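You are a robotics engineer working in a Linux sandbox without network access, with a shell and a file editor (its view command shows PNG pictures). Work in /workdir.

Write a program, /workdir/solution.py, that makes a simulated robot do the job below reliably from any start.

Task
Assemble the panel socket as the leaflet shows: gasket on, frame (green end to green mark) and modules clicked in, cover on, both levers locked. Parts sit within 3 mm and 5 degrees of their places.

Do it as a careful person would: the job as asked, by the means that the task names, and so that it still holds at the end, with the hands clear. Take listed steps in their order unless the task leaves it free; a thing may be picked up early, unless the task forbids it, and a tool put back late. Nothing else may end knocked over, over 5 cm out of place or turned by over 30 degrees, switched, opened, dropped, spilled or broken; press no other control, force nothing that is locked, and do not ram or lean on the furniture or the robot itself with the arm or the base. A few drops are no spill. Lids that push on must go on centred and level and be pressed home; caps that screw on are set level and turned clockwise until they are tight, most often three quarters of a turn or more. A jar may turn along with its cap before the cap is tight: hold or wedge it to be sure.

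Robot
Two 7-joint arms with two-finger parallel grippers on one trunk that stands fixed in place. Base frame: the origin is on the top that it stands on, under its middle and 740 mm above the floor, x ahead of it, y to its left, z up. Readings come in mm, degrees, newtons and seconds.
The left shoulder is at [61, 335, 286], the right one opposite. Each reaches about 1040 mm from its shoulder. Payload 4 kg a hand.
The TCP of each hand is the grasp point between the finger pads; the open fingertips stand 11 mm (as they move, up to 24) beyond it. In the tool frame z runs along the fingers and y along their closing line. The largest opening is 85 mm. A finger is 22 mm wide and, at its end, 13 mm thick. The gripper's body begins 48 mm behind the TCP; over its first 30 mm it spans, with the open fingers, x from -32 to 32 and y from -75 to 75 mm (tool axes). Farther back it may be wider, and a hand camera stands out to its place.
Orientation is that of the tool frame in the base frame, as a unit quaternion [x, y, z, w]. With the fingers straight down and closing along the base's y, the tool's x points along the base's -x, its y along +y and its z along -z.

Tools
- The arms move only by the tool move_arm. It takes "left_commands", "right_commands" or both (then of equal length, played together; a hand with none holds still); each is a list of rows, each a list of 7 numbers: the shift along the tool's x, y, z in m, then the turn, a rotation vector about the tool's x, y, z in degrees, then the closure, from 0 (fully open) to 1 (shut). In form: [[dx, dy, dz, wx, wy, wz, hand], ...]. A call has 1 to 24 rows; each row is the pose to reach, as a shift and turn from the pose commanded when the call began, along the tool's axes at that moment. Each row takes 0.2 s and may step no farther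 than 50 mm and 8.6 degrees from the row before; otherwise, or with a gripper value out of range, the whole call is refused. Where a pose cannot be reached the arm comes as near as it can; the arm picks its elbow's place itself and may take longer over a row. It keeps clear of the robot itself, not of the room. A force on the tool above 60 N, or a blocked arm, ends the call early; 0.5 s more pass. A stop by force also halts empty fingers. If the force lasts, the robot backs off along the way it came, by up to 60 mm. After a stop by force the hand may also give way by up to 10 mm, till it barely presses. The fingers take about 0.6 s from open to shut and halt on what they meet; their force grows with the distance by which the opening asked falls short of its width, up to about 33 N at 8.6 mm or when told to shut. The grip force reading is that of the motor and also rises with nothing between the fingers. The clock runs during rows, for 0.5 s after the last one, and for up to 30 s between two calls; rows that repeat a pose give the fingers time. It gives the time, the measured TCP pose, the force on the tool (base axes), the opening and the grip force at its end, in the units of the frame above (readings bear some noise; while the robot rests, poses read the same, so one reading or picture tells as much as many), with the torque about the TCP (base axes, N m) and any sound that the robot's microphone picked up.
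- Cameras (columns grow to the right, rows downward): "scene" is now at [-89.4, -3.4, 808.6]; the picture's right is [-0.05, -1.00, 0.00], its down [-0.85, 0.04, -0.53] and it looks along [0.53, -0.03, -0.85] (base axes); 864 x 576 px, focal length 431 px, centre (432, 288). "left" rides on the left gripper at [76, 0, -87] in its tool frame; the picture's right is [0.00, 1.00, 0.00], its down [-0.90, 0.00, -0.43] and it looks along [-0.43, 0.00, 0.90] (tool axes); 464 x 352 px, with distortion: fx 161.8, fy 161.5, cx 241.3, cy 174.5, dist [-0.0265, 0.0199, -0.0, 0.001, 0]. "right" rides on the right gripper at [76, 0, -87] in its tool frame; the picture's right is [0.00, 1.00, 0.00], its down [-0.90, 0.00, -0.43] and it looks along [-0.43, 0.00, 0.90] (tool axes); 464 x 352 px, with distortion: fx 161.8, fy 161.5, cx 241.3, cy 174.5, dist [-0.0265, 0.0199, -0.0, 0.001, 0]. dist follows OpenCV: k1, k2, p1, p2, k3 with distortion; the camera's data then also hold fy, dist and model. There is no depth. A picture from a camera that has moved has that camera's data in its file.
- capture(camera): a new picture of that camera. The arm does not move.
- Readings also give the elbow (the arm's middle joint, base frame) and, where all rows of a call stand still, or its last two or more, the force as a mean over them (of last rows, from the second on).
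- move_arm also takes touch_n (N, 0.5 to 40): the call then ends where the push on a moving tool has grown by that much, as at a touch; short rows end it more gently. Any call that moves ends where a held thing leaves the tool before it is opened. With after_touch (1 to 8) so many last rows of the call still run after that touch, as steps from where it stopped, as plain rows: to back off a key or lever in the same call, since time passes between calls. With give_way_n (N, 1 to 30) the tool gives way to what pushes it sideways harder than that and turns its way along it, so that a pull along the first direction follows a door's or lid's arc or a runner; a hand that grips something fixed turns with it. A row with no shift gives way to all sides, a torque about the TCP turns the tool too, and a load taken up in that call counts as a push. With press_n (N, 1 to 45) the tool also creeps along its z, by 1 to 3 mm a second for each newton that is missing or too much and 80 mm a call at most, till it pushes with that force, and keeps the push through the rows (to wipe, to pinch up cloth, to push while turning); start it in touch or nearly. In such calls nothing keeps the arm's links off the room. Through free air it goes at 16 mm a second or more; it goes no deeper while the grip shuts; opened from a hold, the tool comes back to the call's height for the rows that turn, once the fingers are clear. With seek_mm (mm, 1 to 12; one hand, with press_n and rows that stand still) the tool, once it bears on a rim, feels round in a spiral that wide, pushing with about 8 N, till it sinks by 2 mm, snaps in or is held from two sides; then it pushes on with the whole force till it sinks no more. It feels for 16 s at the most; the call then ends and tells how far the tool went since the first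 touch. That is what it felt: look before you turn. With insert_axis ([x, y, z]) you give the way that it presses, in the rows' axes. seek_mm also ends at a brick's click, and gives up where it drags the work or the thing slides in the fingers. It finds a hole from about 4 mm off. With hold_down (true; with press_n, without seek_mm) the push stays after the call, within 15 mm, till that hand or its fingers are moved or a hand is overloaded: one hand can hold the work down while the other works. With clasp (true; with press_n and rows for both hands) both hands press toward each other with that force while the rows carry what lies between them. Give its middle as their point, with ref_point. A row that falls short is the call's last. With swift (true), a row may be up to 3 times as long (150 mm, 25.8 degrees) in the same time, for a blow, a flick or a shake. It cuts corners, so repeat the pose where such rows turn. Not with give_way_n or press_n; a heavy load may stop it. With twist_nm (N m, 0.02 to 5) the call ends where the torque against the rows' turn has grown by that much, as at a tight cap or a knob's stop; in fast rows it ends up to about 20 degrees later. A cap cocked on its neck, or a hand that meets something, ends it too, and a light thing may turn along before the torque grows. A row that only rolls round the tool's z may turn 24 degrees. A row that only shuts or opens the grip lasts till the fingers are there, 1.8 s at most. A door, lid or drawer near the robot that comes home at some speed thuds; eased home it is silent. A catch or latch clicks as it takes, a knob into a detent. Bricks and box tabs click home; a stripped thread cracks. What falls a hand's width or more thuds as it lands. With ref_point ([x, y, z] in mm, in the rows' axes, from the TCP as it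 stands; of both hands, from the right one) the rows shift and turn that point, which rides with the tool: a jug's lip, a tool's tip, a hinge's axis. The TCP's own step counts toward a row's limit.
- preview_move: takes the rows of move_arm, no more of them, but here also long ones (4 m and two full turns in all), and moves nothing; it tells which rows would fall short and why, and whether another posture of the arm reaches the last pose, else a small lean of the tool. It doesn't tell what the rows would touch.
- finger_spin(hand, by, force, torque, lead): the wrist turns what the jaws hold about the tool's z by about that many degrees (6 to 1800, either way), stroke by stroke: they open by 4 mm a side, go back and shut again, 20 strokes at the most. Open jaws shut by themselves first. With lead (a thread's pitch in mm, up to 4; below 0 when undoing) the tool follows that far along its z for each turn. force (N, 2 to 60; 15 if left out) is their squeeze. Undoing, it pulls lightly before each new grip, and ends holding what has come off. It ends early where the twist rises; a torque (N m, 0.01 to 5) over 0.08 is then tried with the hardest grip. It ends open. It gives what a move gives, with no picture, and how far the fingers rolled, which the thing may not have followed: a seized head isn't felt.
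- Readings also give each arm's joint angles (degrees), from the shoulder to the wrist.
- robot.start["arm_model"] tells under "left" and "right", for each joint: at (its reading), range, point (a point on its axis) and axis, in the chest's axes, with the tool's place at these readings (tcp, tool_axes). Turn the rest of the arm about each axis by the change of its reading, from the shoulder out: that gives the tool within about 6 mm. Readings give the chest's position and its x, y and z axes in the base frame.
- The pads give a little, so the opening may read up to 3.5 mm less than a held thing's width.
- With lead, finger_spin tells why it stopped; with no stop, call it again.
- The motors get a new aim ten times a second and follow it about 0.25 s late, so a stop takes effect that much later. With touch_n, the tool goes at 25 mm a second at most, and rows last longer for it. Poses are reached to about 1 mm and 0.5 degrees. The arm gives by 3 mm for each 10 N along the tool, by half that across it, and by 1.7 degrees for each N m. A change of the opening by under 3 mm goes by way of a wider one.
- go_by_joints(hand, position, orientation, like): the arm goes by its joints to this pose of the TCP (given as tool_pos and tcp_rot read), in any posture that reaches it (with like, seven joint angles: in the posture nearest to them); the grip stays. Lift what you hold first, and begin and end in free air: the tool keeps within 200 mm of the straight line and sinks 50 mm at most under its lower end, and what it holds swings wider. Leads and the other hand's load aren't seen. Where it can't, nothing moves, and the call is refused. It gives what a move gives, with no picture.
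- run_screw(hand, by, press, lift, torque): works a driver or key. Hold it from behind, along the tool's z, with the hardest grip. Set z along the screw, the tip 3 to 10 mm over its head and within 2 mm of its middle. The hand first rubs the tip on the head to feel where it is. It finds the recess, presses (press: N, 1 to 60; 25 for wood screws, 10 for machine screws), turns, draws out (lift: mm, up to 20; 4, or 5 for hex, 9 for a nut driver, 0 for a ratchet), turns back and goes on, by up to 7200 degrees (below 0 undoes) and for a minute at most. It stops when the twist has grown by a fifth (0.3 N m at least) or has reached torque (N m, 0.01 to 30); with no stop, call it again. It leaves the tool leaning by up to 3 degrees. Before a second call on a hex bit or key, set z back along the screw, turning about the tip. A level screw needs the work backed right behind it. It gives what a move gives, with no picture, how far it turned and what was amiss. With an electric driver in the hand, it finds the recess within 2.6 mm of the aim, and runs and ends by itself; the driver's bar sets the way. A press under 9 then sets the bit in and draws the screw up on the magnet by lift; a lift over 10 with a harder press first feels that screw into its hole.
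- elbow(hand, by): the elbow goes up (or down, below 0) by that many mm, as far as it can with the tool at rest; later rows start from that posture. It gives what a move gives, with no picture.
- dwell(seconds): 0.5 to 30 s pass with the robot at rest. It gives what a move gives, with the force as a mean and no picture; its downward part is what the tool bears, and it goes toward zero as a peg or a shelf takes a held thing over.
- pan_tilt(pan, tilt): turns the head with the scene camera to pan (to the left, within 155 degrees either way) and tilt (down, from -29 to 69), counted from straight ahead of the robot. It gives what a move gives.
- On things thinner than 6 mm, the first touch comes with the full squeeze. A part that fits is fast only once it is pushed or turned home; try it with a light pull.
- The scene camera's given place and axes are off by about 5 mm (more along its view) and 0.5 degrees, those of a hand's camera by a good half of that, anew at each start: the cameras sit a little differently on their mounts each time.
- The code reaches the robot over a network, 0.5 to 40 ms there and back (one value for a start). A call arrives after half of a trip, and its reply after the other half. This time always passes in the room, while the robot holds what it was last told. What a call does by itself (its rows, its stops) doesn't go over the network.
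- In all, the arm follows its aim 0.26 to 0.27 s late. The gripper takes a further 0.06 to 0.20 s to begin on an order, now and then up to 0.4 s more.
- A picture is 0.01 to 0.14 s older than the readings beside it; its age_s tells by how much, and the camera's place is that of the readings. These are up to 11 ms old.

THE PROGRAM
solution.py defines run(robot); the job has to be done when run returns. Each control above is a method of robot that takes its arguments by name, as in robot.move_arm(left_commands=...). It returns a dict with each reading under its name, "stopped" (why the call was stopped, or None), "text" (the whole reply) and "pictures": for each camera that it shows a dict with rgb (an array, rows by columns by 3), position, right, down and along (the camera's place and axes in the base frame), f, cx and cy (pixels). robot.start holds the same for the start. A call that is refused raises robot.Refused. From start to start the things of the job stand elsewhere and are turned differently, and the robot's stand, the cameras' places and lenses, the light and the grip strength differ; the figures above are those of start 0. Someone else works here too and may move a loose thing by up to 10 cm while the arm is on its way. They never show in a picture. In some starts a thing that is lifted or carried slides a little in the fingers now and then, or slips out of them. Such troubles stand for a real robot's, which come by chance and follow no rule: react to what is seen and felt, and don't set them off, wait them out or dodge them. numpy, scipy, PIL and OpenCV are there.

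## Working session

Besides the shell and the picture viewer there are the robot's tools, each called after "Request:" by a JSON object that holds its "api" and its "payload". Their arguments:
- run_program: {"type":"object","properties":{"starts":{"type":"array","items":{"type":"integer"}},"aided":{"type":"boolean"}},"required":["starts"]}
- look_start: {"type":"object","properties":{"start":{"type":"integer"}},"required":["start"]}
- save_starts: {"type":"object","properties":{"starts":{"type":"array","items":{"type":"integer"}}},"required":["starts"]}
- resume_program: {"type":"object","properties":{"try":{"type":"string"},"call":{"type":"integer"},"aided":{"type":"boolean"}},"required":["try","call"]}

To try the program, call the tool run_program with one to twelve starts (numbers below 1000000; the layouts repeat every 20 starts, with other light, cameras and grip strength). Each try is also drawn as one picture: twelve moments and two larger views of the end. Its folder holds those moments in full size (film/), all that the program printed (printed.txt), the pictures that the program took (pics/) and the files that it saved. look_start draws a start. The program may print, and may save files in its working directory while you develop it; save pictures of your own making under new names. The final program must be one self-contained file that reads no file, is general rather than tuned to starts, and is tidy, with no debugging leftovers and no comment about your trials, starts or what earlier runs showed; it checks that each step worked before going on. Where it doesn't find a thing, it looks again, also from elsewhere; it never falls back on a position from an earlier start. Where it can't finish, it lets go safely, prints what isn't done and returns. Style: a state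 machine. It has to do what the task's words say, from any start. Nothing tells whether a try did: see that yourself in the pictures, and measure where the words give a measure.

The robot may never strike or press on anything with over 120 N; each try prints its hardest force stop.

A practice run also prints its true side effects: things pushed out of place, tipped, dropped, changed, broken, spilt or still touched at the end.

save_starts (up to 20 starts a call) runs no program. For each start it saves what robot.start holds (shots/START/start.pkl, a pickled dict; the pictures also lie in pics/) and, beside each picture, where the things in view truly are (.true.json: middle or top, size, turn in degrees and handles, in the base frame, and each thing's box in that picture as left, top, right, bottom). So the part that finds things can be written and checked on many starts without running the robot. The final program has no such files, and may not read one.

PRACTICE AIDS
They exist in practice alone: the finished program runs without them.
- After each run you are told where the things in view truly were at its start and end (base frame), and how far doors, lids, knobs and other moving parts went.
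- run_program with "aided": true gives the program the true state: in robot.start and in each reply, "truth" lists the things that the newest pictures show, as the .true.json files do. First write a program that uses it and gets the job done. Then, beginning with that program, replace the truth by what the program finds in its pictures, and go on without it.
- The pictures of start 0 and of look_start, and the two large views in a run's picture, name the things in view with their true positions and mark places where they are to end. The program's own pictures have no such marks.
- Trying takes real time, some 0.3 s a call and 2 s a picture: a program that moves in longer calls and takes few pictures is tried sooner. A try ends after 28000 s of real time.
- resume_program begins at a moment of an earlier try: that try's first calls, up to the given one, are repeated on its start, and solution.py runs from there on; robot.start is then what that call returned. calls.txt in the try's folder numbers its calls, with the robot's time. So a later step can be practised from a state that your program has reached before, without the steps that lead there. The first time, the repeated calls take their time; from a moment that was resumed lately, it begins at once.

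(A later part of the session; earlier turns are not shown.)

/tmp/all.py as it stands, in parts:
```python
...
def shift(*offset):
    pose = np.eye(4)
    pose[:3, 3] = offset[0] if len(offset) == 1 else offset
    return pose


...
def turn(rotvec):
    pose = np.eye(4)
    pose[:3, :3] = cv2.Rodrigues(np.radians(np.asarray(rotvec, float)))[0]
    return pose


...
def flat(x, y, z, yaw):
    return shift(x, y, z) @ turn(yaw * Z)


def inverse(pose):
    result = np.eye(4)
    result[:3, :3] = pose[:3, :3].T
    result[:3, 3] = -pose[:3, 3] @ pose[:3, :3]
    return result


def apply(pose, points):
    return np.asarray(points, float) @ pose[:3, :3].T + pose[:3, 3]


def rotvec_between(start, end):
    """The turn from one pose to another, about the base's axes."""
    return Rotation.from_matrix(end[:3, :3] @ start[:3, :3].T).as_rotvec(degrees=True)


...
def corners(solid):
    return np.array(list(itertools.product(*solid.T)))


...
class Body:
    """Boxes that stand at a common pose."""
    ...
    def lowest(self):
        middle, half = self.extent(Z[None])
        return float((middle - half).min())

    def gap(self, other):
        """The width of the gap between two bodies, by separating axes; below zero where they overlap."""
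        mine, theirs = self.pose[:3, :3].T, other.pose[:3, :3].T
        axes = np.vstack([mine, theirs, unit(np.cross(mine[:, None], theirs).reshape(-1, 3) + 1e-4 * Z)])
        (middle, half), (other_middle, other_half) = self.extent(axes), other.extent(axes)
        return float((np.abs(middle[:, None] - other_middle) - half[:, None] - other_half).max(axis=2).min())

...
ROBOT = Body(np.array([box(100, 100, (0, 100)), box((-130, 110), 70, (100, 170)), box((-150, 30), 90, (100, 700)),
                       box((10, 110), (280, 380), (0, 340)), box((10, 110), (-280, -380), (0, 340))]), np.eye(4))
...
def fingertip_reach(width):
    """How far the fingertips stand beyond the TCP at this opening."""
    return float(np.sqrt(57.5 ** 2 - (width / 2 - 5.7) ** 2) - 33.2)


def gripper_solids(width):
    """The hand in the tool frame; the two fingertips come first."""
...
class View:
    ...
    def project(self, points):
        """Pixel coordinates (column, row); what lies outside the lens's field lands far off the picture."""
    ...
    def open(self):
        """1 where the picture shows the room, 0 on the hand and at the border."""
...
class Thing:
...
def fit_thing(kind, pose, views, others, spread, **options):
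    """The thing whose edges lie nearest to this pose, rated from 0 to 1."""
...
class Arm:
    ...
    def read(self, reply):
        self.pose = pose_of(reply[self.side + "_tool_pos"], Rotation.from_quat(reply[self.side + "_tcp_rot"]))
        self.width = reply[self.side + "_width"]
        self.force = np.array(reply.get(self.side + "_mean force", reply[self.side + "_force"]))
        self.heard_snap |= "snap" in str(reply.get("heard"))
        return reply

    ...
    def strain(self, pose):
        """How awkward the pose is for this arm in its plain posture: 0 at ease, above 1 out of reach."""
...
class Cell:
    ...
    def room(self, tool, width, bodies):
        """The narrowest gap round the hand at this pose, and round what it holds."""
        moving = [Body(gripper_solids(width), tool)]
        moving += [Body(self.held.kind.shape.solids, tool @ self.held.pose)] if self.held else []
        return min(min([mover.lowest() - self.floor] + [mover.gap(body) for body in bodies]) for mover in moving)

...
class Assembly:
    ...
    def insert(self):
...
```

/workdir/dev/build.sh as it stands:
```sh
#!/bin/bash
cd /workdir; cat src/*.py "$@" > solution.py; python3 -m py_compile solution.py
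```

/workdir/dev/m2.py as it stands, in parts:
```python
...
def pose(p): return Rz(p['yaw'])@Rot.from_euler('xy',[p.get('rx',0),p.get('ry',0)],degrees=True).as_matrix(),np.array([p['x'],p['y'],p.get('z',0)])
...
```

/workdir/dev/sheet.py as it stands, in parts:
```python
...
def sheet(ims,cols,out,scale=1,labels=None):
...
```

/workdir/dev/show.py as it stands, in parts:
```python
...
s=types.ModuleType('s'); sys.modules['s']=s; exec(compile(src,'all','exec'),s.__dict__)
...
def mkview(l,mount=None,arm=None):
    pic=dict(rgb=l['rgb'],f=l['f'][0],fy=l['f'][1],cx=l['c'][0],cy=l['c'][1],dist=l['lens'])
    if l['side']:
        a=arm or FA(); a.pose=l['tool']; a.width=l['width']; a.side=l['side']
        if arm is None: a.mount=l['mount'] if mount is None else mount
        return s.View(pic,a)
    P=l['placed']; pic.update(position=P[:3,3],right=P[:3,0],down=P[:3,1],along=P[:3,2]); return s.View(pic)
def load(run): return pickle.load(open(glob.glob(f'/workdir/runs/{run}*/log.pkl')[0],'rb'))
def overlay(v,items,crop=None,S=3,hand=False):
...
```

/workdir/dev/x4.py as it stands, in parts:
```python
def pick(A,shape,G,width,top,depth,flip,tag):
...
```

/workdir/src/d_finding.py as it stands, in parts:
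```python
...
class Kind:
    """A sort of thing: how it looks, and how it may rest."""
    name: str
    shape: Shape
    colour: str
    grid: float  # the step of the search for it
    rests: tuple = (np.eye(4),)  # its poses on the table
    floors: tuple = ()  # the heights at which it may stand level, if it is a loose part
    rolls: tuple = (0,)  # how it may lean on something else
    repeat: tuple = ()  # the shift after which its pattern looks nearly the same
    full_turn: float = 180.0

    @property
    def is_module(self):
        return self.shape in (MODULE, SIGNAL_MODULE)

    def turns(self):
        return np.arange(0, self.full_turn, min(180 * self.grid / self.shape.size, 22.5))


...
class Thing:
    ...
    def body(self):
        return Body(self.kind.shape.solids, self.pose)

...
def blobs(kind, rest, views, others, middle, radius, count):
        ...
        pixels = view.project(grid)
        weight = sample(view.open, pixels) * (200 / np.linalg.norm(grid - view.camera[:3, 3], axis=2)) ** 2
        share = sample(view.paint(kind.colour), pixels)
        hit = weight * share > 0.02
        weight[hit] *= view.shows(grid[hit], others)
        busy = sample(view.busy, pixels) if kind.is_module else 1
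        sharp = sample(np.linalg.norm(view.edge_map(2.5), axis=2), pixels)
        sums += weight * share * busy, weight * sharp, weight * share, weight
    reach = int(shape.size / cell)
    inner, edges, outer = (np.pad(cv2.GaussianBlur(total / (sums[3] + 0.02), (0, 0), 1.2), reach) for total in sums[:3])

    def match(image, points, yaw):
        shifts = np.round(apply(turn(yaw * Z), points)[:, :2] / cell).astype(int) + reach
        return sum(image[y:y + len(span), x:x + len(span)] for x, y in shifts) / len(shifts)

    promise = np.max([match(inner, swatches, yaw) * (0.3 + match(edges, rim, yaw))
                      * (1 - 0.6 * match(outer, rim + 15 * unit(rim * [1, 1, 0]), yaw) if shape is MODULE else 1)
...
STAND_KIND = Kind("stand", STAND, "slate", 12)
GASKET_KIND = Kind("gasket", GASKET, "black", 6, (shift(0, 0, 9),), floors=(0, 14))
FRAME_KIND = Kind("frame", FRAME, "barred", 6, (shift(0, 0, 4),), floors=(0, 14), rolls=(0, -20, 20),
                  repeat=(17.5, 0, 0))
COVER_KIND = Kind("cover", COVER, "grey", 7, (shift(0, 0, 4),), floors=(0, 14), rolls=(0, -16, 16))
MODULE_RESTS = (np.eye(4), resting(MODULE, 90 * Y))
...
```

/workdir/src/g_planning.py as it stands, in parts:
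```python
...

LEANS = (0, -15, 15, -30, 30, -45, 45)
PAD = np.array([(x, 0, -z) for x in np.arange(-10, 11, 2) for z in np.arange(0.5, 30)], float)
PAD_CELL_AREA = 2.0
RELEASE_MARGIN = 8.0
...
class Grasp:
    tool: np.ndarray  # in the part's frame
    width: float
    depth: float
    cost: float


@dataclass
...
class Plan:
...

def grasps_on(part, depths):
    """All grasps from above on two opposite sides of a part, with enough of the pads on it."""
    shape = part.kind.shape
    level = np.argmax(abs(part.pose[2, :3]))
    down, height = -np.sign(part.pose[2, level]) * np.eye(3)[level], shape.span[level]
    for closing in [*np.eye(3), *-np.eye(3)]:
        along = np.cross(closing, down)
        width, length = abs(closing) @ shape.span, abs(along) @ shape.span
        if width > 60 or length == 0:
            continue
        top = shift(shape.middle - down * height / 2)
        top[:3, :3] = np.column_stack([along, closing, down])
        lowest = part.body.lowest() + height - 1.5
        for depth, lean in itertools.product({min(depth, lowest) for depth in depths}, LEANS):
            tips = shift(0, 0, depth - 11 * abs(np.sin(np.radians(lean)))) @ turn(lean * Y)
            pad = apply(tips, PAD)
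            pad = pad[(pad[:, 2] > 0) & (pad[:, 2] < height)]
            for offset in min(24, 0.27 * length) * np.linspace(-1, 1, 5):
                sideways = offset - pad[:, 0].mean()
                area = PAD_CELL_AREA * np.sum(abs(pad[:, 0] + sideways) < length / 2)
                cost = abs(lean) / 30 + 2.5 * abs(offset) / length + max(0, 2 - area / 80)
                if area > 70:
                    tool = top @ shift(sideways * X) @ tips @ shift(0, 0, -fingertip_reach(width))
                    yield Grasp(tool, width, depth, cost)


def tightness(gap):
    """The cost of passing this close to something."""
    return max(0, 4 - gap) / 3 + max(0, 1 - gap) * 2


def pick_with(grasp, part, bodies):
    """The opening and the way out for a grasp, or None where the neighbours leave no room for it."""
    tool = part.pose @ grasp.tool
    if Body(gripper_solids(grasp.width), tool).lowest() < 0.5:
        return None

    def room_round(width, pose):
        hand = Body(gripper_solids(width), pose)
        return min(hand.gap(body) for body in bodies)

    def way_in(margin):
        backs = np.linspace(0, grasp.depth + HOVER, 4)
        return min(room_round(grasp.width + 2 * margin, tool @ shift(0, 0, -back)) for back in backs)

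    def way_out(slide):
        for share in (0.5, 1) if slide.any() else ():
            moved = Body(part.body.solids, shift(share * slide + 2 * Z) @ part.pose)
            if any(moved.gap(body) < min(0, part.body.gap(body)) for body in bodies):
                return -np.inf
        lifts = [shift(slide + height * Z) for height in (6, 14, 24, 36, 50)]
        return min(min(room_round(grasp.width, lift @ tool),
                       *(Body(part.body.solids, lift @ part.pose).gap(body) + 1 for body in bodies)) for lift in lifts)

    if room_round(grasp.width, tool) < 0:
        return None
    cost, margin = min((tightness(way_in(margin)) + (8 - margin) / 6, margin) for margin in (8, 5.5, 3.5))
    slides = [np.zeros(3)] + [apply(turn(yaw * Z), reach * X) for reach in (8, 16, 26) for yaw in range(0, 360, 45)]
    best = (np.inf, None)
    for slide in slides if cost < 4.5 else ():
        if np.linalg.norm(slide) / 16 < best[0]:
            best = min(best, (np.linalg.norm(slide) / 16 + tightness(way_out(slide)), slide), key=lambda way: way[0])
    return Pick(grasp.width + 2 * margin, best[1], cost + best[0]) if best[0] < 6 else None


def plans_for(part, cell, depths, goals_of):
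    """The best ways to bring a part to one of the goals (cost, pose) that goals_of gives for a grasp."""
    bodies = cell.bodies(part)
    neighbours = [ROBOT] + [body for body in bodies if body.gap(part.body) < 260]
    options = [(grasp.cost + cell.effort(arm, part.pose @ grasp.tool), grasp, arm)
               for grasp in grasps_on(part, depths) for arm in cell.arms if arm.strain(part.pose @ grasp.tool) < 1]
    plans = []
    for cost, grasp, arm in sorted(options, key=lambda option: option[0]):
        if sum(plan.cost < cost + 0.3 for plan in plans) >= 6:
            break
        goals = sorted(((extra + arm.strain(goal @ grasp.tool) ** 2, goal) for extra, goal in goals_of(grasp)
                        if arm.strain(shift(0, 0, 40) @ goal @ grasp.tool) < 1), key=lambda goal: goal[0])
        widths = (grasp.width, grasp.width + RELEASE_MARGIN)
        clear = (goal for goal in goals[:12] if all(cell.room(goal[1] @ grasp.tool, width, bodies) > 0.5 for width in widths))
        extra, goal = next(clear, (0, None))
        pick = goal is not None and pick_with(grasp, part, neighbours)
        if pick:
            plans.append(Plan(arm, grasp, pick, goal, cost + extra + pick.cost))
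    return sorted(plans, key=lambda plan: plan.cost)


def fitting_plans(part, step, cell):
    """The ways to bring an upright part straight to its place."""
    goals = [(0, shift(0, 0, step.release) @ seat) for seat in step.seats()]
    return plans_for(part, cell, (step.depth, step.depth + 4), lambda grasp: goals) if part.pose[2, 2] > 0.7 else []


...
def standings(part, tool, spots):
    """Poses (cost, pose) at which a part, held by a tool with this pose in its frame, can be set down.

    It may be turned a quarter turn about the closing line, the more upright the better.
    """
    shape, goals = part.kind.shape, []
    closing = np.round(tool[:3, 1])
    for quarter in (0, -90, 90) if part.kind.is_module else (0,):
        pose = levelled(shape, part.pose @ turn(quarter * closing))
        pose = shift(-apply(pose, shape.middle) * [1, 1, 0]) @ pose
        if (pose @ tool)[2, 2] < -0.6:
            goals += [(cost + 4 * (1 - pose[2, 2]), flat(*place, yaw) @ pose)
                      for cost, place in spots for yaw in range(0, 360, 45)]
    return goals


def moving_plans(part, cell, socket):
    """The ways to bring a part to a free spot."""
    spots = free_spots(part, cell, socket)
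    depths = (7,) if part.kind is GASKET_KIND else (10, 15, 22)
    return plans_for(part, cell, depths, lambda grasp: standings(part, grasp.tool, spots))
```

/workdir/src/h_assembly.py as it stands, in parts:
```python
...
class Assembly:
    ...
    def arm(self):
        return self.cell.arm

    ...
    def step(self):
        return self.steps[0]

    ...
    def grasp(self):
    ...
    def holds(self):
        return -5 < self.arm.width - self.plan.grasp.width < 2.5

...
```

View /workdir/dev/v.png

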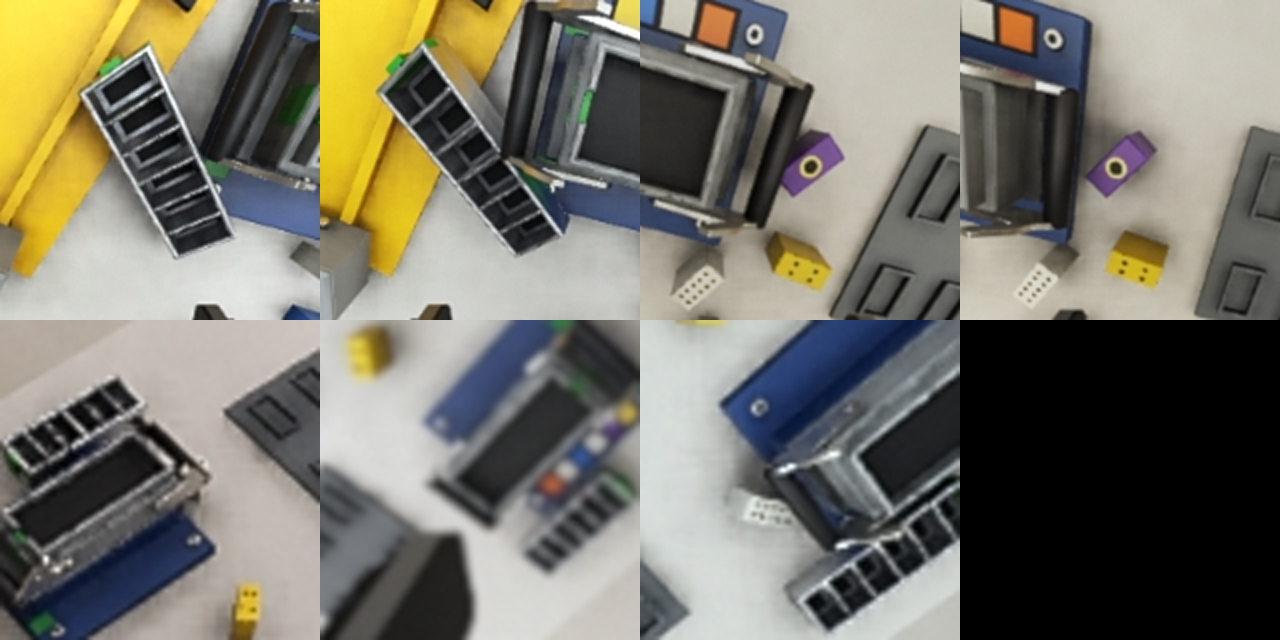

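```bash
cd /workdir; python3 - <<'E'
p='/workdir/src/g_planning.py'; t=open(p).read()
a=t.index('def grasps_on'); b=t.index('def tightness')
t=t[:a]+'''def grasps_on(part, depths, twisted):
    """All grasps from above on two opposite sides of a part, with enough of the pads on it.

    Twisted ones take a module askew or by two corners. It may turn as they close, so they only serve to move it.
    """
    shape = part.kind.shape
    level = np.argmax(abs(part.pose[2, :3]))
    down, height = -np.sign(part.pose[2, level]) * np.eye(3)[level], shape.span[level]
    for normal in np.delete(np.eye(3), level, axis=0):
        across, length = normal @ shape.span, abs(np.cross(normal, down)) @ shape.span
        diagonal = np.degrees(np.arctan2(length, across))
        twists = (0, -min(diagonal, 27), min(diagonal, 27)) if twisted else (0,)
        for twist, side in itertools.product(twists, (1, -1)) if across < 60 else ():
            closing = apply(turn(twist * down), side * normal)
            top = shift(shape.middle - down * height / 2)
            top[:3, :3] = np.column_stack([np.cross(closing, down), closing, down])
            width = abs(closing) @ shape.span
            face, worth = (8, 2) if abs(twist) == diagonal else (length, 1)
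            for depth, lean in itertools.product({min(depth, part.body.lowest() + height - 1.5) for depth in depths}, LEANS):
                tips = shift(0, 0, depth - 11 * abs(np.sin(np.radians(lean)))) @ turn(lean * Y)
                pad = apply(tips, PAD)
                pad = pad[(pad[:, 2] > 0) & (pad[:, 2] < height)]
                for offset in part.kind.grip_span * length * np.linspace(-1, 1, 5) if len(pad) else ():
                    sideways = offset - pad[:, 0].mean()
                    area = worth * PAD_CELL_AREA * np.sum(abs(pad[:, 0] + sideways) < face / 2)
                    cost = abs(lean) / 30 + 2.5 * abs(offset) / length + max(0, 2 - area / 80) + 2 * bool(twist)
                    if area > 70:
                        tool = top @ shift(sideways * X) @ tips @ shift(0, 0, -fingertip_reach(width))
                        yield Grasp(tool, width, min(across, length) if twist else across, depth, cost)


'''+t[b:]
t=t.replace('''    width: float
    depth: float
    cost: float
''','''    width: float
    least_width: float  # what the width may come to if the part turns
    depth: float
    cost: float
''')
t=t.replace('LEANS = (0, -15, 15, -30, 30, -45, 45)','LEANS = range(-60, 61, 15)')
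t=t.replace('''    if Body(gripper_solids(grasp.width), tool).lowest() < 0.5:
        return None

''','''    closed = Body(gripper_solids(grasp.width), tool)
    gaps = [closed.gap(body) for body in bodies]
    if min(gaps) < 0 or Body(gripper_solids(grasp.least_width), tool).lowest() < 0.5:
        return None
    bodies = [ROBOT] + [body for body, gap in zip(bodies, gaps) if min(gap, part.body.gap(body)) < 45]

''').replace('''    if room_round(grasp.width, tool) < 0:
        return None
''','')
t=t.replace('''def plans_for(part, cell, depths, goals_of):''','''def plans_for(part, cell, grasps, goals_of):''')
t=t.replace('''    neighbours = [ROBOT] + [body for body in bodies if body.gap(part.body) < 260]
''','').replace('for grasp in grasps_on(part, depths) for arm','for grasp in grasps for arm')
a=t.index('        goals = sorted(((extra'); b=t.index('    return sorted(plans')
t=t[:a]+'''        pick = pick_with(grasp, part, bodies)
        goals = sorted(((extra + arm.strain(goal @ grasp.tool) ** 2, goal) for extra, goal in (goals_of(grasp) if pick else ())
                        if arm.strain(shift(0, 0, 40) @ goal @ grasp.tool) < 1), key=lambda goal: goal[0])
        for extra, goal in goals[:12]:
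            if all(cell.room(goal @ grasp.tool, grasp.width + margin, bodies) > 0.5 for margin in (0, RELEASE_MARGIN)):
                plans.append(Plan(arm, grasp, pick, goal, cost + extra + pick.cost))
                break
'''+t[b:]
t=t.replace('''    return plans_for(part, cell, (step.depth, step.depth + 4), lambda grasp: goals) if part.pose[2, 2] > 0.7 else []''','''    grasps = grasps_on(part, (step.depth, step.depth + 4), twisted=False) if part.pose[2, 2] > 0.7 else []
    return plans_for(part, cell, grasps, lambda grasp: goals)''')
t=t.replace('''    return plans_for(part, cell, depths, lambda grasp: standings(part, grasp.tool, spots))''','''    grasps = grasps_on(part, depths, twisted=part.kind.is_module)
    return plans_for(part, cell, grasps, lambda grasp: standings(part, grasp.tool, spots))''')
t=t.replace("(10, 15, 22)","(10, 15, 22, 30)")
t=t.replace('''    closing = np.round(tool[:3, 1])
    for quarter in (0, -90, 90) if part.kind.is_module else (0,):''','''    closing = np.round(tool[:3, 1])
    for quarter in (0, -90, 90) if part.kind.is_module and closing @ tool[:3, 1] > 0.99 and sum(abs(closing)) == 1 else (0,):''')
t=t.replace('''    closing = np.round(tool[:3, 1])
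    for quarter in (0, -90, 90) if part.kind.is_module and closing @ tool[:3, 1] > 0.99 and sum(abs(closing)) == 1 else (0,):''','''    closing = tool[:3, 1]
    for quarter in (0, -90, 90) if part.kind.is_module and abs(closing).max() > 0.99 else (0,):''')
t=t.replace("(pose @ tool)[2, 2] < -0.6","(pose @ tool)[2, 2] < -0.45")
open(p,'w').write(t)
p='/workdir/src/d_finding.py'; t=open(p).read()
t=t.replace("    full_turn: float = 180.0\n","    grip_span: float = 0.27  # how far off its middle it may be gripped, as a share of its length\n    full_turn: float = 180.0\n")
t=t.replace("floors=(0, 14))\nFRAME","floors=(0, 14), grip_span=0.19)\nFRAME").replace("repeat=(17.5, 0, 0))","repeat=(17.5, 0, 0), grip_span=0.38)").replace("rolls=(0, -16, 16))","rolls=(0, -16, 16),\n                  grip_span=0.19)")
open(p,'w').write(t)
p='/workdir/src/h_assembly.py'; t=open(p).read()
t=t.replace("return -5 < self.arm.width - self.plan.grasp.width < 2.5","return self.plan.grasp.least_width - 5 < self.arm.width < self.plan.grasp.width + 2.5")
open(p,'w').write(t)
E
export OMP_NUM_THREADS=1; python3 dev/p1.py 0,1,2,3,4,5,6,7,8,9 >/tmp/a.txt 2>&1 & python3 dev/p1.py 10,11,12,13,14,15,16,17,18,19 > /tmp/b.txt 2>&1; wait; cat /tmp/a.txt /tmp/b.txt
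```

```text
0 24s 
1 10s 
2 12s 
3 39s whi:MOVE r c7.3 g1.7 p0.5 w30 l30 s8 up0 | cov: r c2.8 g1.0 p0.4 w52 l16 s0
4 12s 
5 12s 
6 11s 
7 29s 
8 17s 
9 39s whi:MOVE r c7.4 g4.2 p1.3 w34 l45 s16 up1
10 15s blu: r c3.5 g2.1 p0.0 w15 l30 s0
11 13s 
12 11s 
13 13s 
14 57s pur:MOVE r c4.9 g3.2 p0.5 w34 l15 s8 up1
15 44s blu:MOVE r c6.0 g0.3 p0.6 w30 l0 s8 up-0
16 17s 
17 10s 
18 11s 
19 20s 
```

```bash
cd /workdir; bash dev/build.sh dev/hook.py
```

```text
(no output)
```

Request:
{"api": "run_program", "payload": {"starts": [1], "aided": true}}

```text
start 1: the program ran to its end; ended at 115 s after 79 calls; force stops 0; side effects: none; picture: runs/017_start1/film.png
truly, at the start (base frame, mm): gasket middle [711.0, 214.0, 17.0], turned 45.0 degrees; socket cover middle [590.0, 334.0, 35.0], turned 45.0 degrees; module frame middle [651.0, 275.0, 25.0], turned 45.0 degrees; orange power module middle [279.0, 73.0, 17.0], turned -141.0 degrees; white signal module middle [524.0, 143.0, 17.0], turned -31.0 degrees; blue air module middle [222.0, -27.0, 17.0], turned 8.0 degrees; white signal module middle [405.0, 162.0, 17.0], turned 147.0 degrees; purple data module middle [179.0, 30.0, 17.0], turned 155.0 degrees; yellow brake module middle [694.0, 89.0, 17.0], turned -8.0 degrees; leaflet middle [335.0, 354.0, 133.0], turned 51.0 degrees; left locking lever middle [478.0, -17.0, 52.0], turned to 45.0 degrees (shut 0.0, open 45.0); module stand middle [343.0, -110.0, 6.0], turned 45.0 degrees; right locking lever middle [582.0, 87.0, 52.0], turned to 45.0 degrees (shut 0.0, open 45.0); ribbed parts board middle [650.0, 274.0, 7.0], turned 45.0 degrees
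truly, at the end (base frame, mm): gasket middle [711.0, 214.0, 17.0], turned 45.0 degrees; socket cover middle [590.0, 334.0, 35.0], turned 45.0 degrees; module frame middle [651.0, 275.0, 25.0], turned 45.0 degrees; orange power module middle [279.0, 73.0, 17.0], turned -141.0 degrees; white signal module middle [524.0, 143.0, 17.0], turned -31.0 degrees; blue air module middle [222.0, -27.0, 17.0], turned 8.0 degrees; white signal module middle [405.0, 162.0, 17.0], turned 147.0 degrees; purple data module middle [179.0, 30.0, 17.0], turned 155.0 degrees; yellow brake module middle [694.0, 89.0, 17.0], turned -8.0 degrees; ribbed parts board middle [650.0, 274.0, 7.0], turned 45.0 degrees; leaflet middle [335.0, 354.0, 133.0], turned 51.0 degrees; right locking lever middle [582.0, 87.0, 52.0], turned to 45.0 degrees (shut 0.0, open 45.0); bench bin middle [608.0, 764.0, 43.0], turned 45.0 degrees; left locking lever middle [478.0, -17.0, 52.0], turned to 45.0 degrees (shut 0.0, open 45.0)
truly, parts that move: left locking lever turns from 0 (shut) to 45 (open) degrees: 45 at the start, 45 to 45 on the way, 45 at the end; right locking lever turns from 0 (shut) to 45 (open) degrees: 45 at the start, 45 to 45 on the way, 45 at the end
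 File "solution.py", line 765, in find
    guesses = [*guesses, *first_guesses(kind, views, others, middle, radius, count)]
                          ~~~~~~~~~~~~~^^^^^^^^^^^^^^^^^^^^^^^^^^^^^^^^^^^^^^^^^^^^
  File "solution.py", line 690, in first_guesses
    for place in blobs(kind, rest, views, others, middle, radius, 2 * count):
                 ~~~~~^^^^^^^^^^^^^^^^^^^^^^^^^^^^^^^^^^^^^^^^^^^^^^^^^^^^^^
  File "solution.py", line 677, in blobs
    * (1 - 0.6 * match(outer, rim + 15 * unit(rim * [1, 1, 0]), yaw) if shape is MODULE else 1)
                 ~~~~~^^^^^^^^^^^^^^^^^^^^^^^^^^^^^^^^^^^^^^^^^^^^^^
  File "solution.py", line 674, in match
    return sum(image[y:y + len(span), x:x + len(span)] for x, y in shifts) / len(shifts)
           ~~~^^^^^^^^^^^^^^^^^^^^^^^^^^^^^^^^^^^^^^^^^^^^^^^^^^^^^^^^^^^^
ValueError: operands could not be broadcast together with shapes (332,332) (332,0) 
Traceback (most recent call last):
  File "solution.py", line 1841, in run
    try: job.run()
         ~~~~~~~^^
  File "solution.py", line 1351, in run
    state = getattr(self, state.name.lower())()
  File "solution.py", line 1792, in g
    r = f(self, *a, **k)
  File "solution.py", line 1427, in survey
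    cell.things += [thing for thing in self.find_anywhere(kind, views, 4 * count)[:count] if thing.rating > LIKELY]
                                       ~~~~~~~~~~~~~~~~~~^^^^^^^^^^^^^^^^^^^^^^^^
  File "solution.py", line 1418, in find_anywhere
    return find(kind, views, self.cell.bodies(), apply(self.socket.pose, 60 * Y), 480, count)
  File "solution.py", line 765, in find
    guesses = [*guesses, *first_guesses(kind, views, others, middle, radius, count)]
                          ~~~~~~~~~~~~~^^^^^^^^^^^^^^^^^^^^^^^^^^^^^^^^^^^^^^^^^^^^
  File "solution.py", line 690, in first_guesses
    for place in blobs(kind, rest, views, others, middle, radius, 2 * count):
                 ~~~~~^^^^^^^^^^^^^^^^^^^^^^^^^^^^^^^^^^^^^^^^^^^^^^^^^^^^^^
  File "solution.py", line 677, in blobs
    * (1 - 0.6 * match(outer, rim + 15 * unit(rim * [1, 1, 0]), yaw) if shape is MODULE else 1)
                 ~~~~~^^^^^^^^^^^^^^^^^^^^^^^^^^^^^^^^^^^^^^^^^^^^^^
  File "solution.py", line 674, in match
    return sum(image[y:y + len(span), x:x + len(span)] for x, y in shifts) / len(shifts)
           ~~~^^^^^^^^^^^^^^^^^^^^^^^^^^^^^^^^^^^^^^^^^^^^^^^^^^^^^^^^^^^^
ValueError: operands could not be broadcast together with shapes (332,332) (332,0) 

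[79 115s] troubles 0 moves 0 cpu41
```

```bash
cd /workdir; sed -i 's|    reach = int(shape.size / cell)$|    reach = int(shape.size / cell) + 5|' src/d_finding.py; bash dev/build.sh dev/hook.py; head -20 runs/017_start1/printed.txt | cut -c1-250
```

```text
[15 29s]     fit locate 0.70 [ 0. -0.  0.] r[ 0.  0. -0.]
[15 29s] located [528.4  34.4   0. ] r[ 0.   0.  45.1] [0.39, 0.57]
[31 51s]     fit calibrate 0.90 [ 2.  -0.2  0. ] r[-0.  -0.  -0.1]
[31 51s]     fit calibrate 0.66 [-2.   0.2  0. ] r[ 0.   0.  -0.1]
[51 80s]     fit calibrate 0.85 [ 0.1 -0.2 -0. ] r[-0.  -0.  -0.1]
[51 80s]     fit calibrate 0.64 [-0.   0.2 -0. ] r[ 0.   0.  -0.1]
[51 80s] socket [530.1  35.6   0. ] r[-0.  -0.  44.9] ['[ 1.4  0.9 -0.2] r[ 0.3 -0.5  0. ]', '[ 2.2  2.1 -6.3] r[ 0.2 -0.4  0.5]'] gfowbwpyc
Traceback (most recent call last):
  File "solution.py", line 1841, in run
    try: job.run()
         ~~~~~~~^^
  File "solution.py", line 1351, in run
    state = getattr(self, state.name.lower())()
  File "solution.py", line 1792, in g
    r = f(self, *a, **k)
  File "solution.py", line 1427, in survey
    cell.things += [thing for thing in self.find_anywhere(kind, views, 4 * count)[:count] if thing.rating > LIKELY]
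                                       ~~~~~~~~~~~~~~~~~~^^^^^^^^^^^^^^^^^^^^^^^^
  File "solution.py", line 1418, in find_anywhere
    return find(kind, views, self.cell.bodies(), apply(self.socket.pose, 60 * Y), 480, count)
```

Request:
{"api": "run_program", "payload": {"starts": [1], "aided": true}}

```text
start 1: the program ran to its end; ended at 1214 s after 914 calls; force stops 1, the hardest at 62 N; side effects: module on the floor; picture: runs/018_start1/film.png
truly, at the start (base frame, mm): gasket middle [711.0, 214.0, 17.0], turned 45.0 degrees; socket cover middle [590.0, 334.0, 35.0], turned 45.0 degrees; module frame middle [651.0, 275.0, 25.0], turned 45.0 degrees; orange power module middle [279.0, 73.0, 17.0], turned -141.0 degrees; white signal module middle [524.0, 143.0, 17.0], turned -31.0 degrees; blue air module middle [222.0, -27.0, 17.0], turned 8.0 degrees; white signal module middle [405.0, 162.0, 17.0], turned 147.0 degrees; purple data module middle [179.0, 30.0, 17.0], turned 155.0 degrees; yellow brake module middle [694.0, 89.0, 17.0], turned -8.0 degrees; leaflet middle [335.0, 354.0, 133.0], turned 51.0 degrees; left locking lever middle [478.0, -17.0, 52.0], turned to 45.0 degrees (shut 0.0, open 45.0); module stand middle [343.0, -110.0, 6.0], turned 45.0 degrees; right locking lever middle [582.0, 87.0, 52.0], turned to 45.0 degrees (shut 0.0, open 45.0); ribbed parts board middle [650.0, 274.0, 7.0], turned 45.0 degrees
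truly, at the end (base frame, mm): gasket middle [530.0, 35.0, 65.0], turned 45.0 degrees; socket cover middle [577.0, 311.0, 35.0], turned 44.0 degrees; module frame middle [531.0, 36.0, 75.0], turned 45.0 degrees; orange power module middle [499.0, 4.0, 84.0], turned -135.0 degrees; white signal module middle [512.0, 17.0, 84.0], turned 44.0 degrees; blue air module middle [1079.0, -21.0, -733.0], turned 57.0 degrees; white signal module middle [405.0, 162.0, 17.0], turned 147.0 degrees; purple data module middle [179.0, 30.0, 17.0], turned 155.0 degrees; yellow brake module middle [694.0, 89.0, 17.0], turned -8.0 degrees
truly, parts that move: left locking lever turns from 0 (shut) to 45 (open) degrees: 45 at the start, 45 to 45 on the way, 45 at the end; right locking lever turns from 0 (shut) to 45 (open) degrees: 45 at the start, 45 to 45 on the way, 45 at the end
 err[-2.2 -1.7 -3.7] tilt1
[373 561s]     down to 15.2 [-0.2  0.2  2.5] [ 0.4 -0.9]
[378 568s]     press 15.7 [-9.1  5.9 32.2]
[379 571s]     move_arm  stopped in row 8 (left hand): the force on the tool passed its limit at 62 N (the readings are from after the 
[379 571s]     press 16.5 [-1.3  2.9  6.8]
press: the blue module doesn't go home
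[383 574s]    recover -> CHOOSE 
[383 574s] CHOOSE blue module cpu194
look: the blue module is no longer where it was
[397 591s]    recover -> CHOOSE 
[397 591s] CHOOSE blue module cpu200
search: the blue module isn't found
[428 624s]    recover -> CHOOSE 
[428 624s] CHOOSE blue module cpu203
search: the blue module isn't found
[456 655s]    recover -> CHOOSE 
[456 655s] CHOOSE blue module cpu207
search: the blue module isn't found
[498 716s]    recover -> CHOOSE 
[498 716s] CHOOSE blue module cpu219
search: the blue module isn't found
[531 758s]    recover -> CHOOSE 
[531 758s] CHOOSE blue module cpu223
search: the blue module isn't found
[560 788s]    recover -> CHOOSE 
[560 788s] CHOOSE blue module cpu227
search: the blue module isn't found
[586 819s]    recover -> CHOOSE 
[586 819s] CHOOSE blue module cpu232
search: the blue module isn't found
[622 865s]    recover -> CHOOSE 
[622 865s] CHOOSE blue module cpu242
search: the blue module isn't found
[648 899s]    recover -> CHOOSE 
[648 899s] CHOOSE blue module cpu251
search: the blue module isn't found
[676 933s]    recover -> CHOOSE 
[676 933s] CHOOSE blue module cpu257
search: the blue module isn't found
[703 965s]    recover -> CHOOSE 
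[703 965s] CHOOSE blue module cpu263
search: the blue module isn't found
[730 998s]    recover -> CHOOSE 
[730 998s] CHOOSE blue module cpu268
search: the blue module isn't found
[758 1030s]    recover -> CHOOSE 
[758 1030s] CHOOSE blue module cpu273
search: the blue module isn't found
[786 1062s]    recover -> CHOOSE 
[786 1062s] CHOOSE blue module cpu278
search: the blue module isn't found
[814 1096s]    recover -> CHOOSE 
[814 1096s] CHOOSE blue module cpu284
search: the blue module isn't found
[851 1142s]    recover -> CHOOSE 
[851 1142s] CHOOSE blue module cpu292
[853 1146s]     move_arm thud 
search: the blue module isn't found
[880 1173s]    recover -> CHOOSE 
[880 1173s] CHOOSE blue module cpu296
search: the blue module isn't found
[910 1206s]    recover -> FINISH 
Not done: blue module, white module, purple module, yellow module, cover, lever at the green end, lever at the plain end
[914 1214s] troubles 20 moves 0 cpu299
```

```bash
cd /workdir; sed -n '7,/doesn.t go home/p' runs/018_start1/printed.txt | cut -c1-200
```

```text
[51 79s] socket [530.3  35.7   0. ] r[-0. -0. 45.] ['[ 1.4  1.  -0.3] r[ 0.4 -0.5 -0.1]', '[ 2.1  2.2 -6.1] r[ 0.3 -0.3  0.4]'] gfowbwpyc
[80 114s] survey soc0.29[0 0] lea0.57[ 92 418] boa0.31[253  77] sta0.67[-235   31] fra0.60[253  83] cov0.79[253 168] gas0.74[254  -2] ora0.86[-151  205] yel0.74[153 -79] blu0.58[-262  175] pur0.60[-25
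[80 114s] CHOOSE gasket cpu68
[89 152s]   look gasket 0.84 [254.  -1.  16.] tilt0 err[-0.6  0.4 -0.5] tilt0 2
[92 160s]   plan left INSERT cost1.2 g0.6 p0.0 w52.0 open68.0 d7.0 lean0 slide[0. 0. 0.]
[94 161s]     fit grasp 0.79 [-0.8 -0.7 -0. ] r[-0.  -0.   0.1]
[94 161s]     fit grasp 0.75 [ 0.7  0.5 -0. ] r[-0.  -0.  -0.1]
[100 170s]     in hand [-0.8 -0.   0.6] r[ 0.  -0.5 -0. ] w52.1 sup0.86 err[-0.9 -0.3 -0.7] tilt0
[105 176s]     in hand [-0.1 -0.1  0.6] r[0.  0.7 0. ] w52.1 sup0.85 err[-0.5 -1.2 -1.7] tilt1
[112 186s]     down to 3.9 [-2.  -1.5  1.3] [-1.  -0.9]
[122 195s]     fit check 0.86 [-0.6  0.1 -1.6] r[ 0.4 -0.  -0.2]
[122 195s]    check -> CHOOSE err[-0.7  0.7 -0.5] tilt0
[122 195s] CHOOSE frame cpu76
[132 204s]   look frame 0.59 [252.  81.  21.] tilt8 err[-0.2 -3.8 -3.7] tilt0 2
[134 236s]   plan left INSERT cost3.2 g0.0 p3.1 w36.6 open52.6 d8.0 lean8 slide[-18.4 -18.4   0. ]
[136 238s]     fit grasp 0.66 [-0.9  0.1  0. ] r[ 0.   0.1 -0.3]
[136 238s]     fit grasp 0.60 [ 0.6 -0.1 -0. ] r[-0.  -0.   0.2]
[142 247s]     in hand [0.9 0.3 0.3] r[ 0.5  0.9 -0.6] w37.4 sup0.63 err[-0.7 -2.4 -0. ] tilt1
[146 252s]     in hand [0.1 0.1 0. ] r[ 0.5  0.  -0.7] w37.4 sup0.67 err[ 0.  -1.8 -1.1] tilt7
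[152 261s]     down to 7.0 [-2.3  1.7 12.2] [-0.2 -0.5]
[155 264s]     in hand [-0.1 -0.   0. ] r[ 0.5 -0.2 -0.3] w37.4 sup0.71 err[-0.9 -2.3 -1.5] tilt7
[162 274s]     down to 7.0 [-1.2  0.8 11.6] [-0.5 -1.1]
[165 276s]     in hand [ 0.1  0.  -0.2] r[ 0.5  0.  -0.3] w37.4 sup0.74 err[-0.4 -2.1 -0.2] tilt6
[169 283s]     down to 8.4 [-3.4  0.3 11.6] [ 0.3 -1.2]
[172 285s]     in hand [ 0.3  0.  -0.3] r[ 0.3  0.8 -0.2] w37.4 sup0.75 err[-0.2 -1.7 -0.5] tilt5
[175 292s]     down to 7.5 [-1.2  2.3 11.2] [-0.2 -0.9]
[178 294s]     in hand [-0.2 -0.1  0. ] r[ 0.2 -0.7  0. ] w37.4 sup0.76 err[-0.3 -1.8 -0.8] tilt4
[180 300s]     down to 7.9 [-4.5  2.4 11.3] [-0.6 -1.8]
[183 302s]     in hand [0.1 0.1 0. ] r[0.3 1.3 0.4] w37.4 sup0.75 err[-0.4 -1.6 -0.5] tilt3
[188 310s]     move_arm  stopped in row 10 (left hand): the force on the tool changed by as much as was asked; the commanded pose now l
[188 310s]     down to 8.5 [-0.5  0.1  0.5] [-0.4  1.1]
[191 312s]     in hand [ 0.2 -0.1 -0.2] r[0.2 0.3 0.3] w37.4 sup0.78 err[-0.3 -2.2 -0.3] tilt3
[198 322s]     down to 7.5 [-3.  -1.1  9.5] [ 0.7 -1.7]
[201 324s]     in hand [ 0.1 -0.3 -0.1] r[-0.1  1.6  0.2] w36.9 sup0.77 err[-0.9 -2.  -0.4] tilt1
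[204 331s]     down to 6.8 [0.3 3.  9.4] [-0.4 -0.9]
insert: the frame doesn't go in
[206 333s]    recover -> SET_DOWN 
[211 340s]     in hand [-0.3 -0.2  0.2] r[-0.1  0.2  0.3] w36.9 sup0.83 err[-1.4 -1.4 -0.4] tilt0
[213 345s]     move_arm  stopped in row 10 (left hand): the force on the tool changed by as much as was asked; the commanded pose now l
[215 347s]    set_down -> LOOK 
[223 354s]   look frame 0.75 [101. 174.  11.] tilt0 err[-1.8 -1.  -0. ] tilt0 2
[225 362s]   plan left INSERT cost0.1 g0.0 p0.0 w36.6 open52.6 d12.0 lean0 slide[0. 0. 0.]
[227 363s]     fit grasp 0.81 [ 0.1 -0.9 -0. ] r[-0.   0.  -0.1]
[227 363s]     fit grasp 0.73 [-0.1  0.7 -0. ] r[ 0.  -0.   0.3]
[233 372s]     in hand [-0.3  0.2  0.4] r[-0.   0.  -0.1] w36.7 sup0.85 err[-1.6 -1.1 -0.2] tilt0
[237 376s]     in hand [ 0.1 -0.   0. ] r[-0.1  0.3  0.1] w36.7 sup0.80 err[-0.7 -1.3 -0.8] tilt0
[241 384s]     down to -0.4 [-2.3  0.1  7.2] [-0.6 -0.5]
[246 392s]     move_arm snap 
[246 392s]     press -0.2 [-2.9  2.4 10.2]
[247 393s]   pressed CHECK True
[255 400s]     fit check 0.74 [-0.6 -0.7  0.2] r[-0.4 -0.6 -0.2]
[255 400s]    check -> CHOOSE err[-0.7 -0.3  0. ] tilt0
[255 400s] CHOOSE orange module cpu170
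[264 410s]   look orange module 0.82 [-152.  205.   17.] tilt0 err[-0.6 -0.2 -0. ] tilt0 2
[266 414s]   plan left INSERT cost0.1 g0.0 p0.0 w30.0 open46.0 d15.0 lean0 slide[0. 0. 0.]
[268 415s]     fit grasp 0.82 [ 0.3 -0.1 -0. ] r[-0.   0.   2.9]
[268 415s]     fit grasp 0.81 [-0.3  0.1 -0. ] r[ 0.   0.  -2.7]
[273 423s]     in hand [-0.9  0.  -0. ] r[ 0.1 -0.2 -0.2] w29.9 sup0.83 err[-1.3 -0.5  0.2] tilt0
[278 429s]     in hand [-1.2 -0.   0. ] r[ 0.   7.8 -0. ] w29.9 sup0.77 err[-1.6 -1.6  0.7] tilt0
[282 435s]     down to 15.1 [-0.7 -1.5  3. ] [-0.4 -0.2]
[287 443s]     move_arm snap 
[287 443s]     press -0.2 [-3.6 -1.4 10.7]
[288 444s]   pressed CHOOSE True
[288 444s] CHOOSE white module cpu176
[297 454s]   look white module 0.68 [72. 85. 19.] tilt15 err[-3.3  3.4  1.6] tilt0 2
[300 463s]   plan left INSERT cost0.2 g0.1 p0.0 w30.0 open46.0 d11.0 lean15 slide[0. 0. 0.]
[302 464s]     fit grasp 0.61 [-0.6 -0.1  0.2] r[-0.2  0.1 -0.7]
[302 464s]     fit grasp 0.66 [ 0.6  0.1 -0.1] r[ 0.2 -0.1  0.8]
[309 473s]     in hand [ 4.  0. -0.] r[-0.6 10.9  0.3] w30.4 sup0.55 err[-0.   1.   1.2] tilt1
[314 480s]     in hand [ 0.   0.3 -0. ] r[-0.8  2.1  0.6] w30.4 sup0.69 err[-1.3  0.3  0.9] tilt5
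[316 485s]     down to 17.3 [-4.   1.1  8.3] [-0.8  0.1]
[319 487s]     in hand [ 0.1 -0.   0. ] r[-0.3  0.4  0.3] w30.4 sup0.74 err[-1.   0.2  0.8] tilt3
[323 494s]     down to 17.5 [-4.3  2.4 10.3] [-0.6 -0. ]
[326 496s]     in hand [-0.   0.1 -0. ] r[-0.3 -0.3  0.2] w30.4 sup0.73 err[-1.1  0.3  0.7] tilt3
[334 507s]     down to 18.3 [-3.2  1.   9.5] [-0.  -0.9]
[337 509s]     in hand [0.1 0.1 0. ] r[-0.3 -0.4  0. ] w30.4 sup0.77 err[-0.7 -0.5  0.5] tilt2
[341 516s]     down to 14.1 [-1.8  1.3  2.8] [-1.3  0.5]
[346 524s]     move_arm snap 
[346 524s]     press -0.2 [-0.8  1.3 12.7]
[347 525s]   pressed CHOOSE True
[347 525s] CHOOSE blue module cpu187
[356 535s]   look blue module 0.62 [-263.  175.   17.] tilt0 err[-1.1  0.3 -0. ] tilt0 2
[358 540s]   plan left INSERT cost0.1 g0.1 p0.0 w30.0 open46.0 d11.0 lean0 slide[0. 0. 0.]
[360 541s]     fit grasp 0.80 [-0.1 -0.6 -0. ] r[-0.   0.   1.1]
[360 541s]     fit grasp 0.76 [ 0.1  0.2 -0. ] r[ 0.   0.  -1.8]
[366 550s]     in hand [-1.9  0.   3.9] r[-0.  -0.4  0. ] w30.0 sup0.88 err[-3.1 -0.7 -3.5] tilt0
[370 555s]     in hand [ 0.1 -0.1  0. ] r[ 0.   0.3 -0. ] w30.0 sup0.71 err[-2.2 -1.7 -3.7] tilt1
[373 561s]     down to 15.2 [-0.2  0.2  2.5] [ 0.4 -0.9]
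[378 568s]     press 15.7 [-9.1  5.9 32.2]
[379 571s]     move_arm  stopped in row 8 (left hand): the force on the tool passed its limit at 62 N (the readings are from after the 
[379 571s]     press 16.5 [-1.3  2.9  6.8]
press: the blue module doesn't go home
```

```bash
cd /workdir; cat > dev/lg.py <<'E'
import sys; sys.path.insert(0,'/workdir/dev')
from t3 import *
KINDS=[s.SOCKET_KIND,s.LEAFLET_KIND,s.BOARD_KIND,s.STAND_KIND,s.FRAME_KIND,s.COVER_KIND,s.GASKET_KIND,*s.MODULE_KINDS]
def logs(run):
    L=load(run); last={l['side']:l['mount'] for l in L}
    for l in L: l['view']=mkview(l,last[l['side']] if l['tag'] in('calibrate','locate') else None)
    return L
def things(l): return [s.Thing(KINDS[k],np.array(p),r,f) for k,p,r,f in l['snap']['things']]
def held(l):
    h=l['snap']['held']; return h and s.Thing(KINDS[h[0]],l['tool']@np.array(h[1]))
def at(L,a,b=None): return [l for l in L if a<=l['calls']<=(b or a)]
def crop(v,p,r):
    c=v.project(np.array(p,float)).astype(int); H,W=v.rgb.shape[:2]; c=np.clip(c,r,[W-r,H-r]); return (c[0]-r,c[1]-r,c[0]+r,c[1]+r)
def fmt(T): return f"{T[:3,3].round(1)} r{s.rotvec_between(np.eye(4),T).round(1)}"
E
cat > /tmp/v.py <<'E'
import sys; sys.path.insert(0,'/workdir/dev')
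from lg import *
L=logs('018'); P=s.flat(650.6,275.2,14,45); ims=[]
for l in at(L,123,136):
    v=l['view']; ims.append(overlay(v,[(s.FRAME,P)],crop(v,[651,275,25],75),3))
for l in at(L,123,136):
    v=l['view']; ims.append(overlay(v,[],crop(v,[651,275,25],75),3))
V=[l['view'] for l in at(L,123,132)]; O=[t.body for t in things(at(L,123,132)[0]) if t.kind is not s.FRAME_KIND]
for sp in (s.LEVEL,s.FREE/3):
    f=s.fit_thing(s.FRAME_KIND,P,V,O,sp); print(f.rating,fmt(s.inverse(P)@f.pose))
sheet(ims,3,'/workdir/dev/v.png')
E
python3 /tmp/v.py
```

```text
0.6544113042919225 [-1.8 -0.8 -0. ] r[-0.  -0.   0.5]
0.720764482510739 [-2.3 -1.  -1.7] r[-0.3  0.5  0.4]
```

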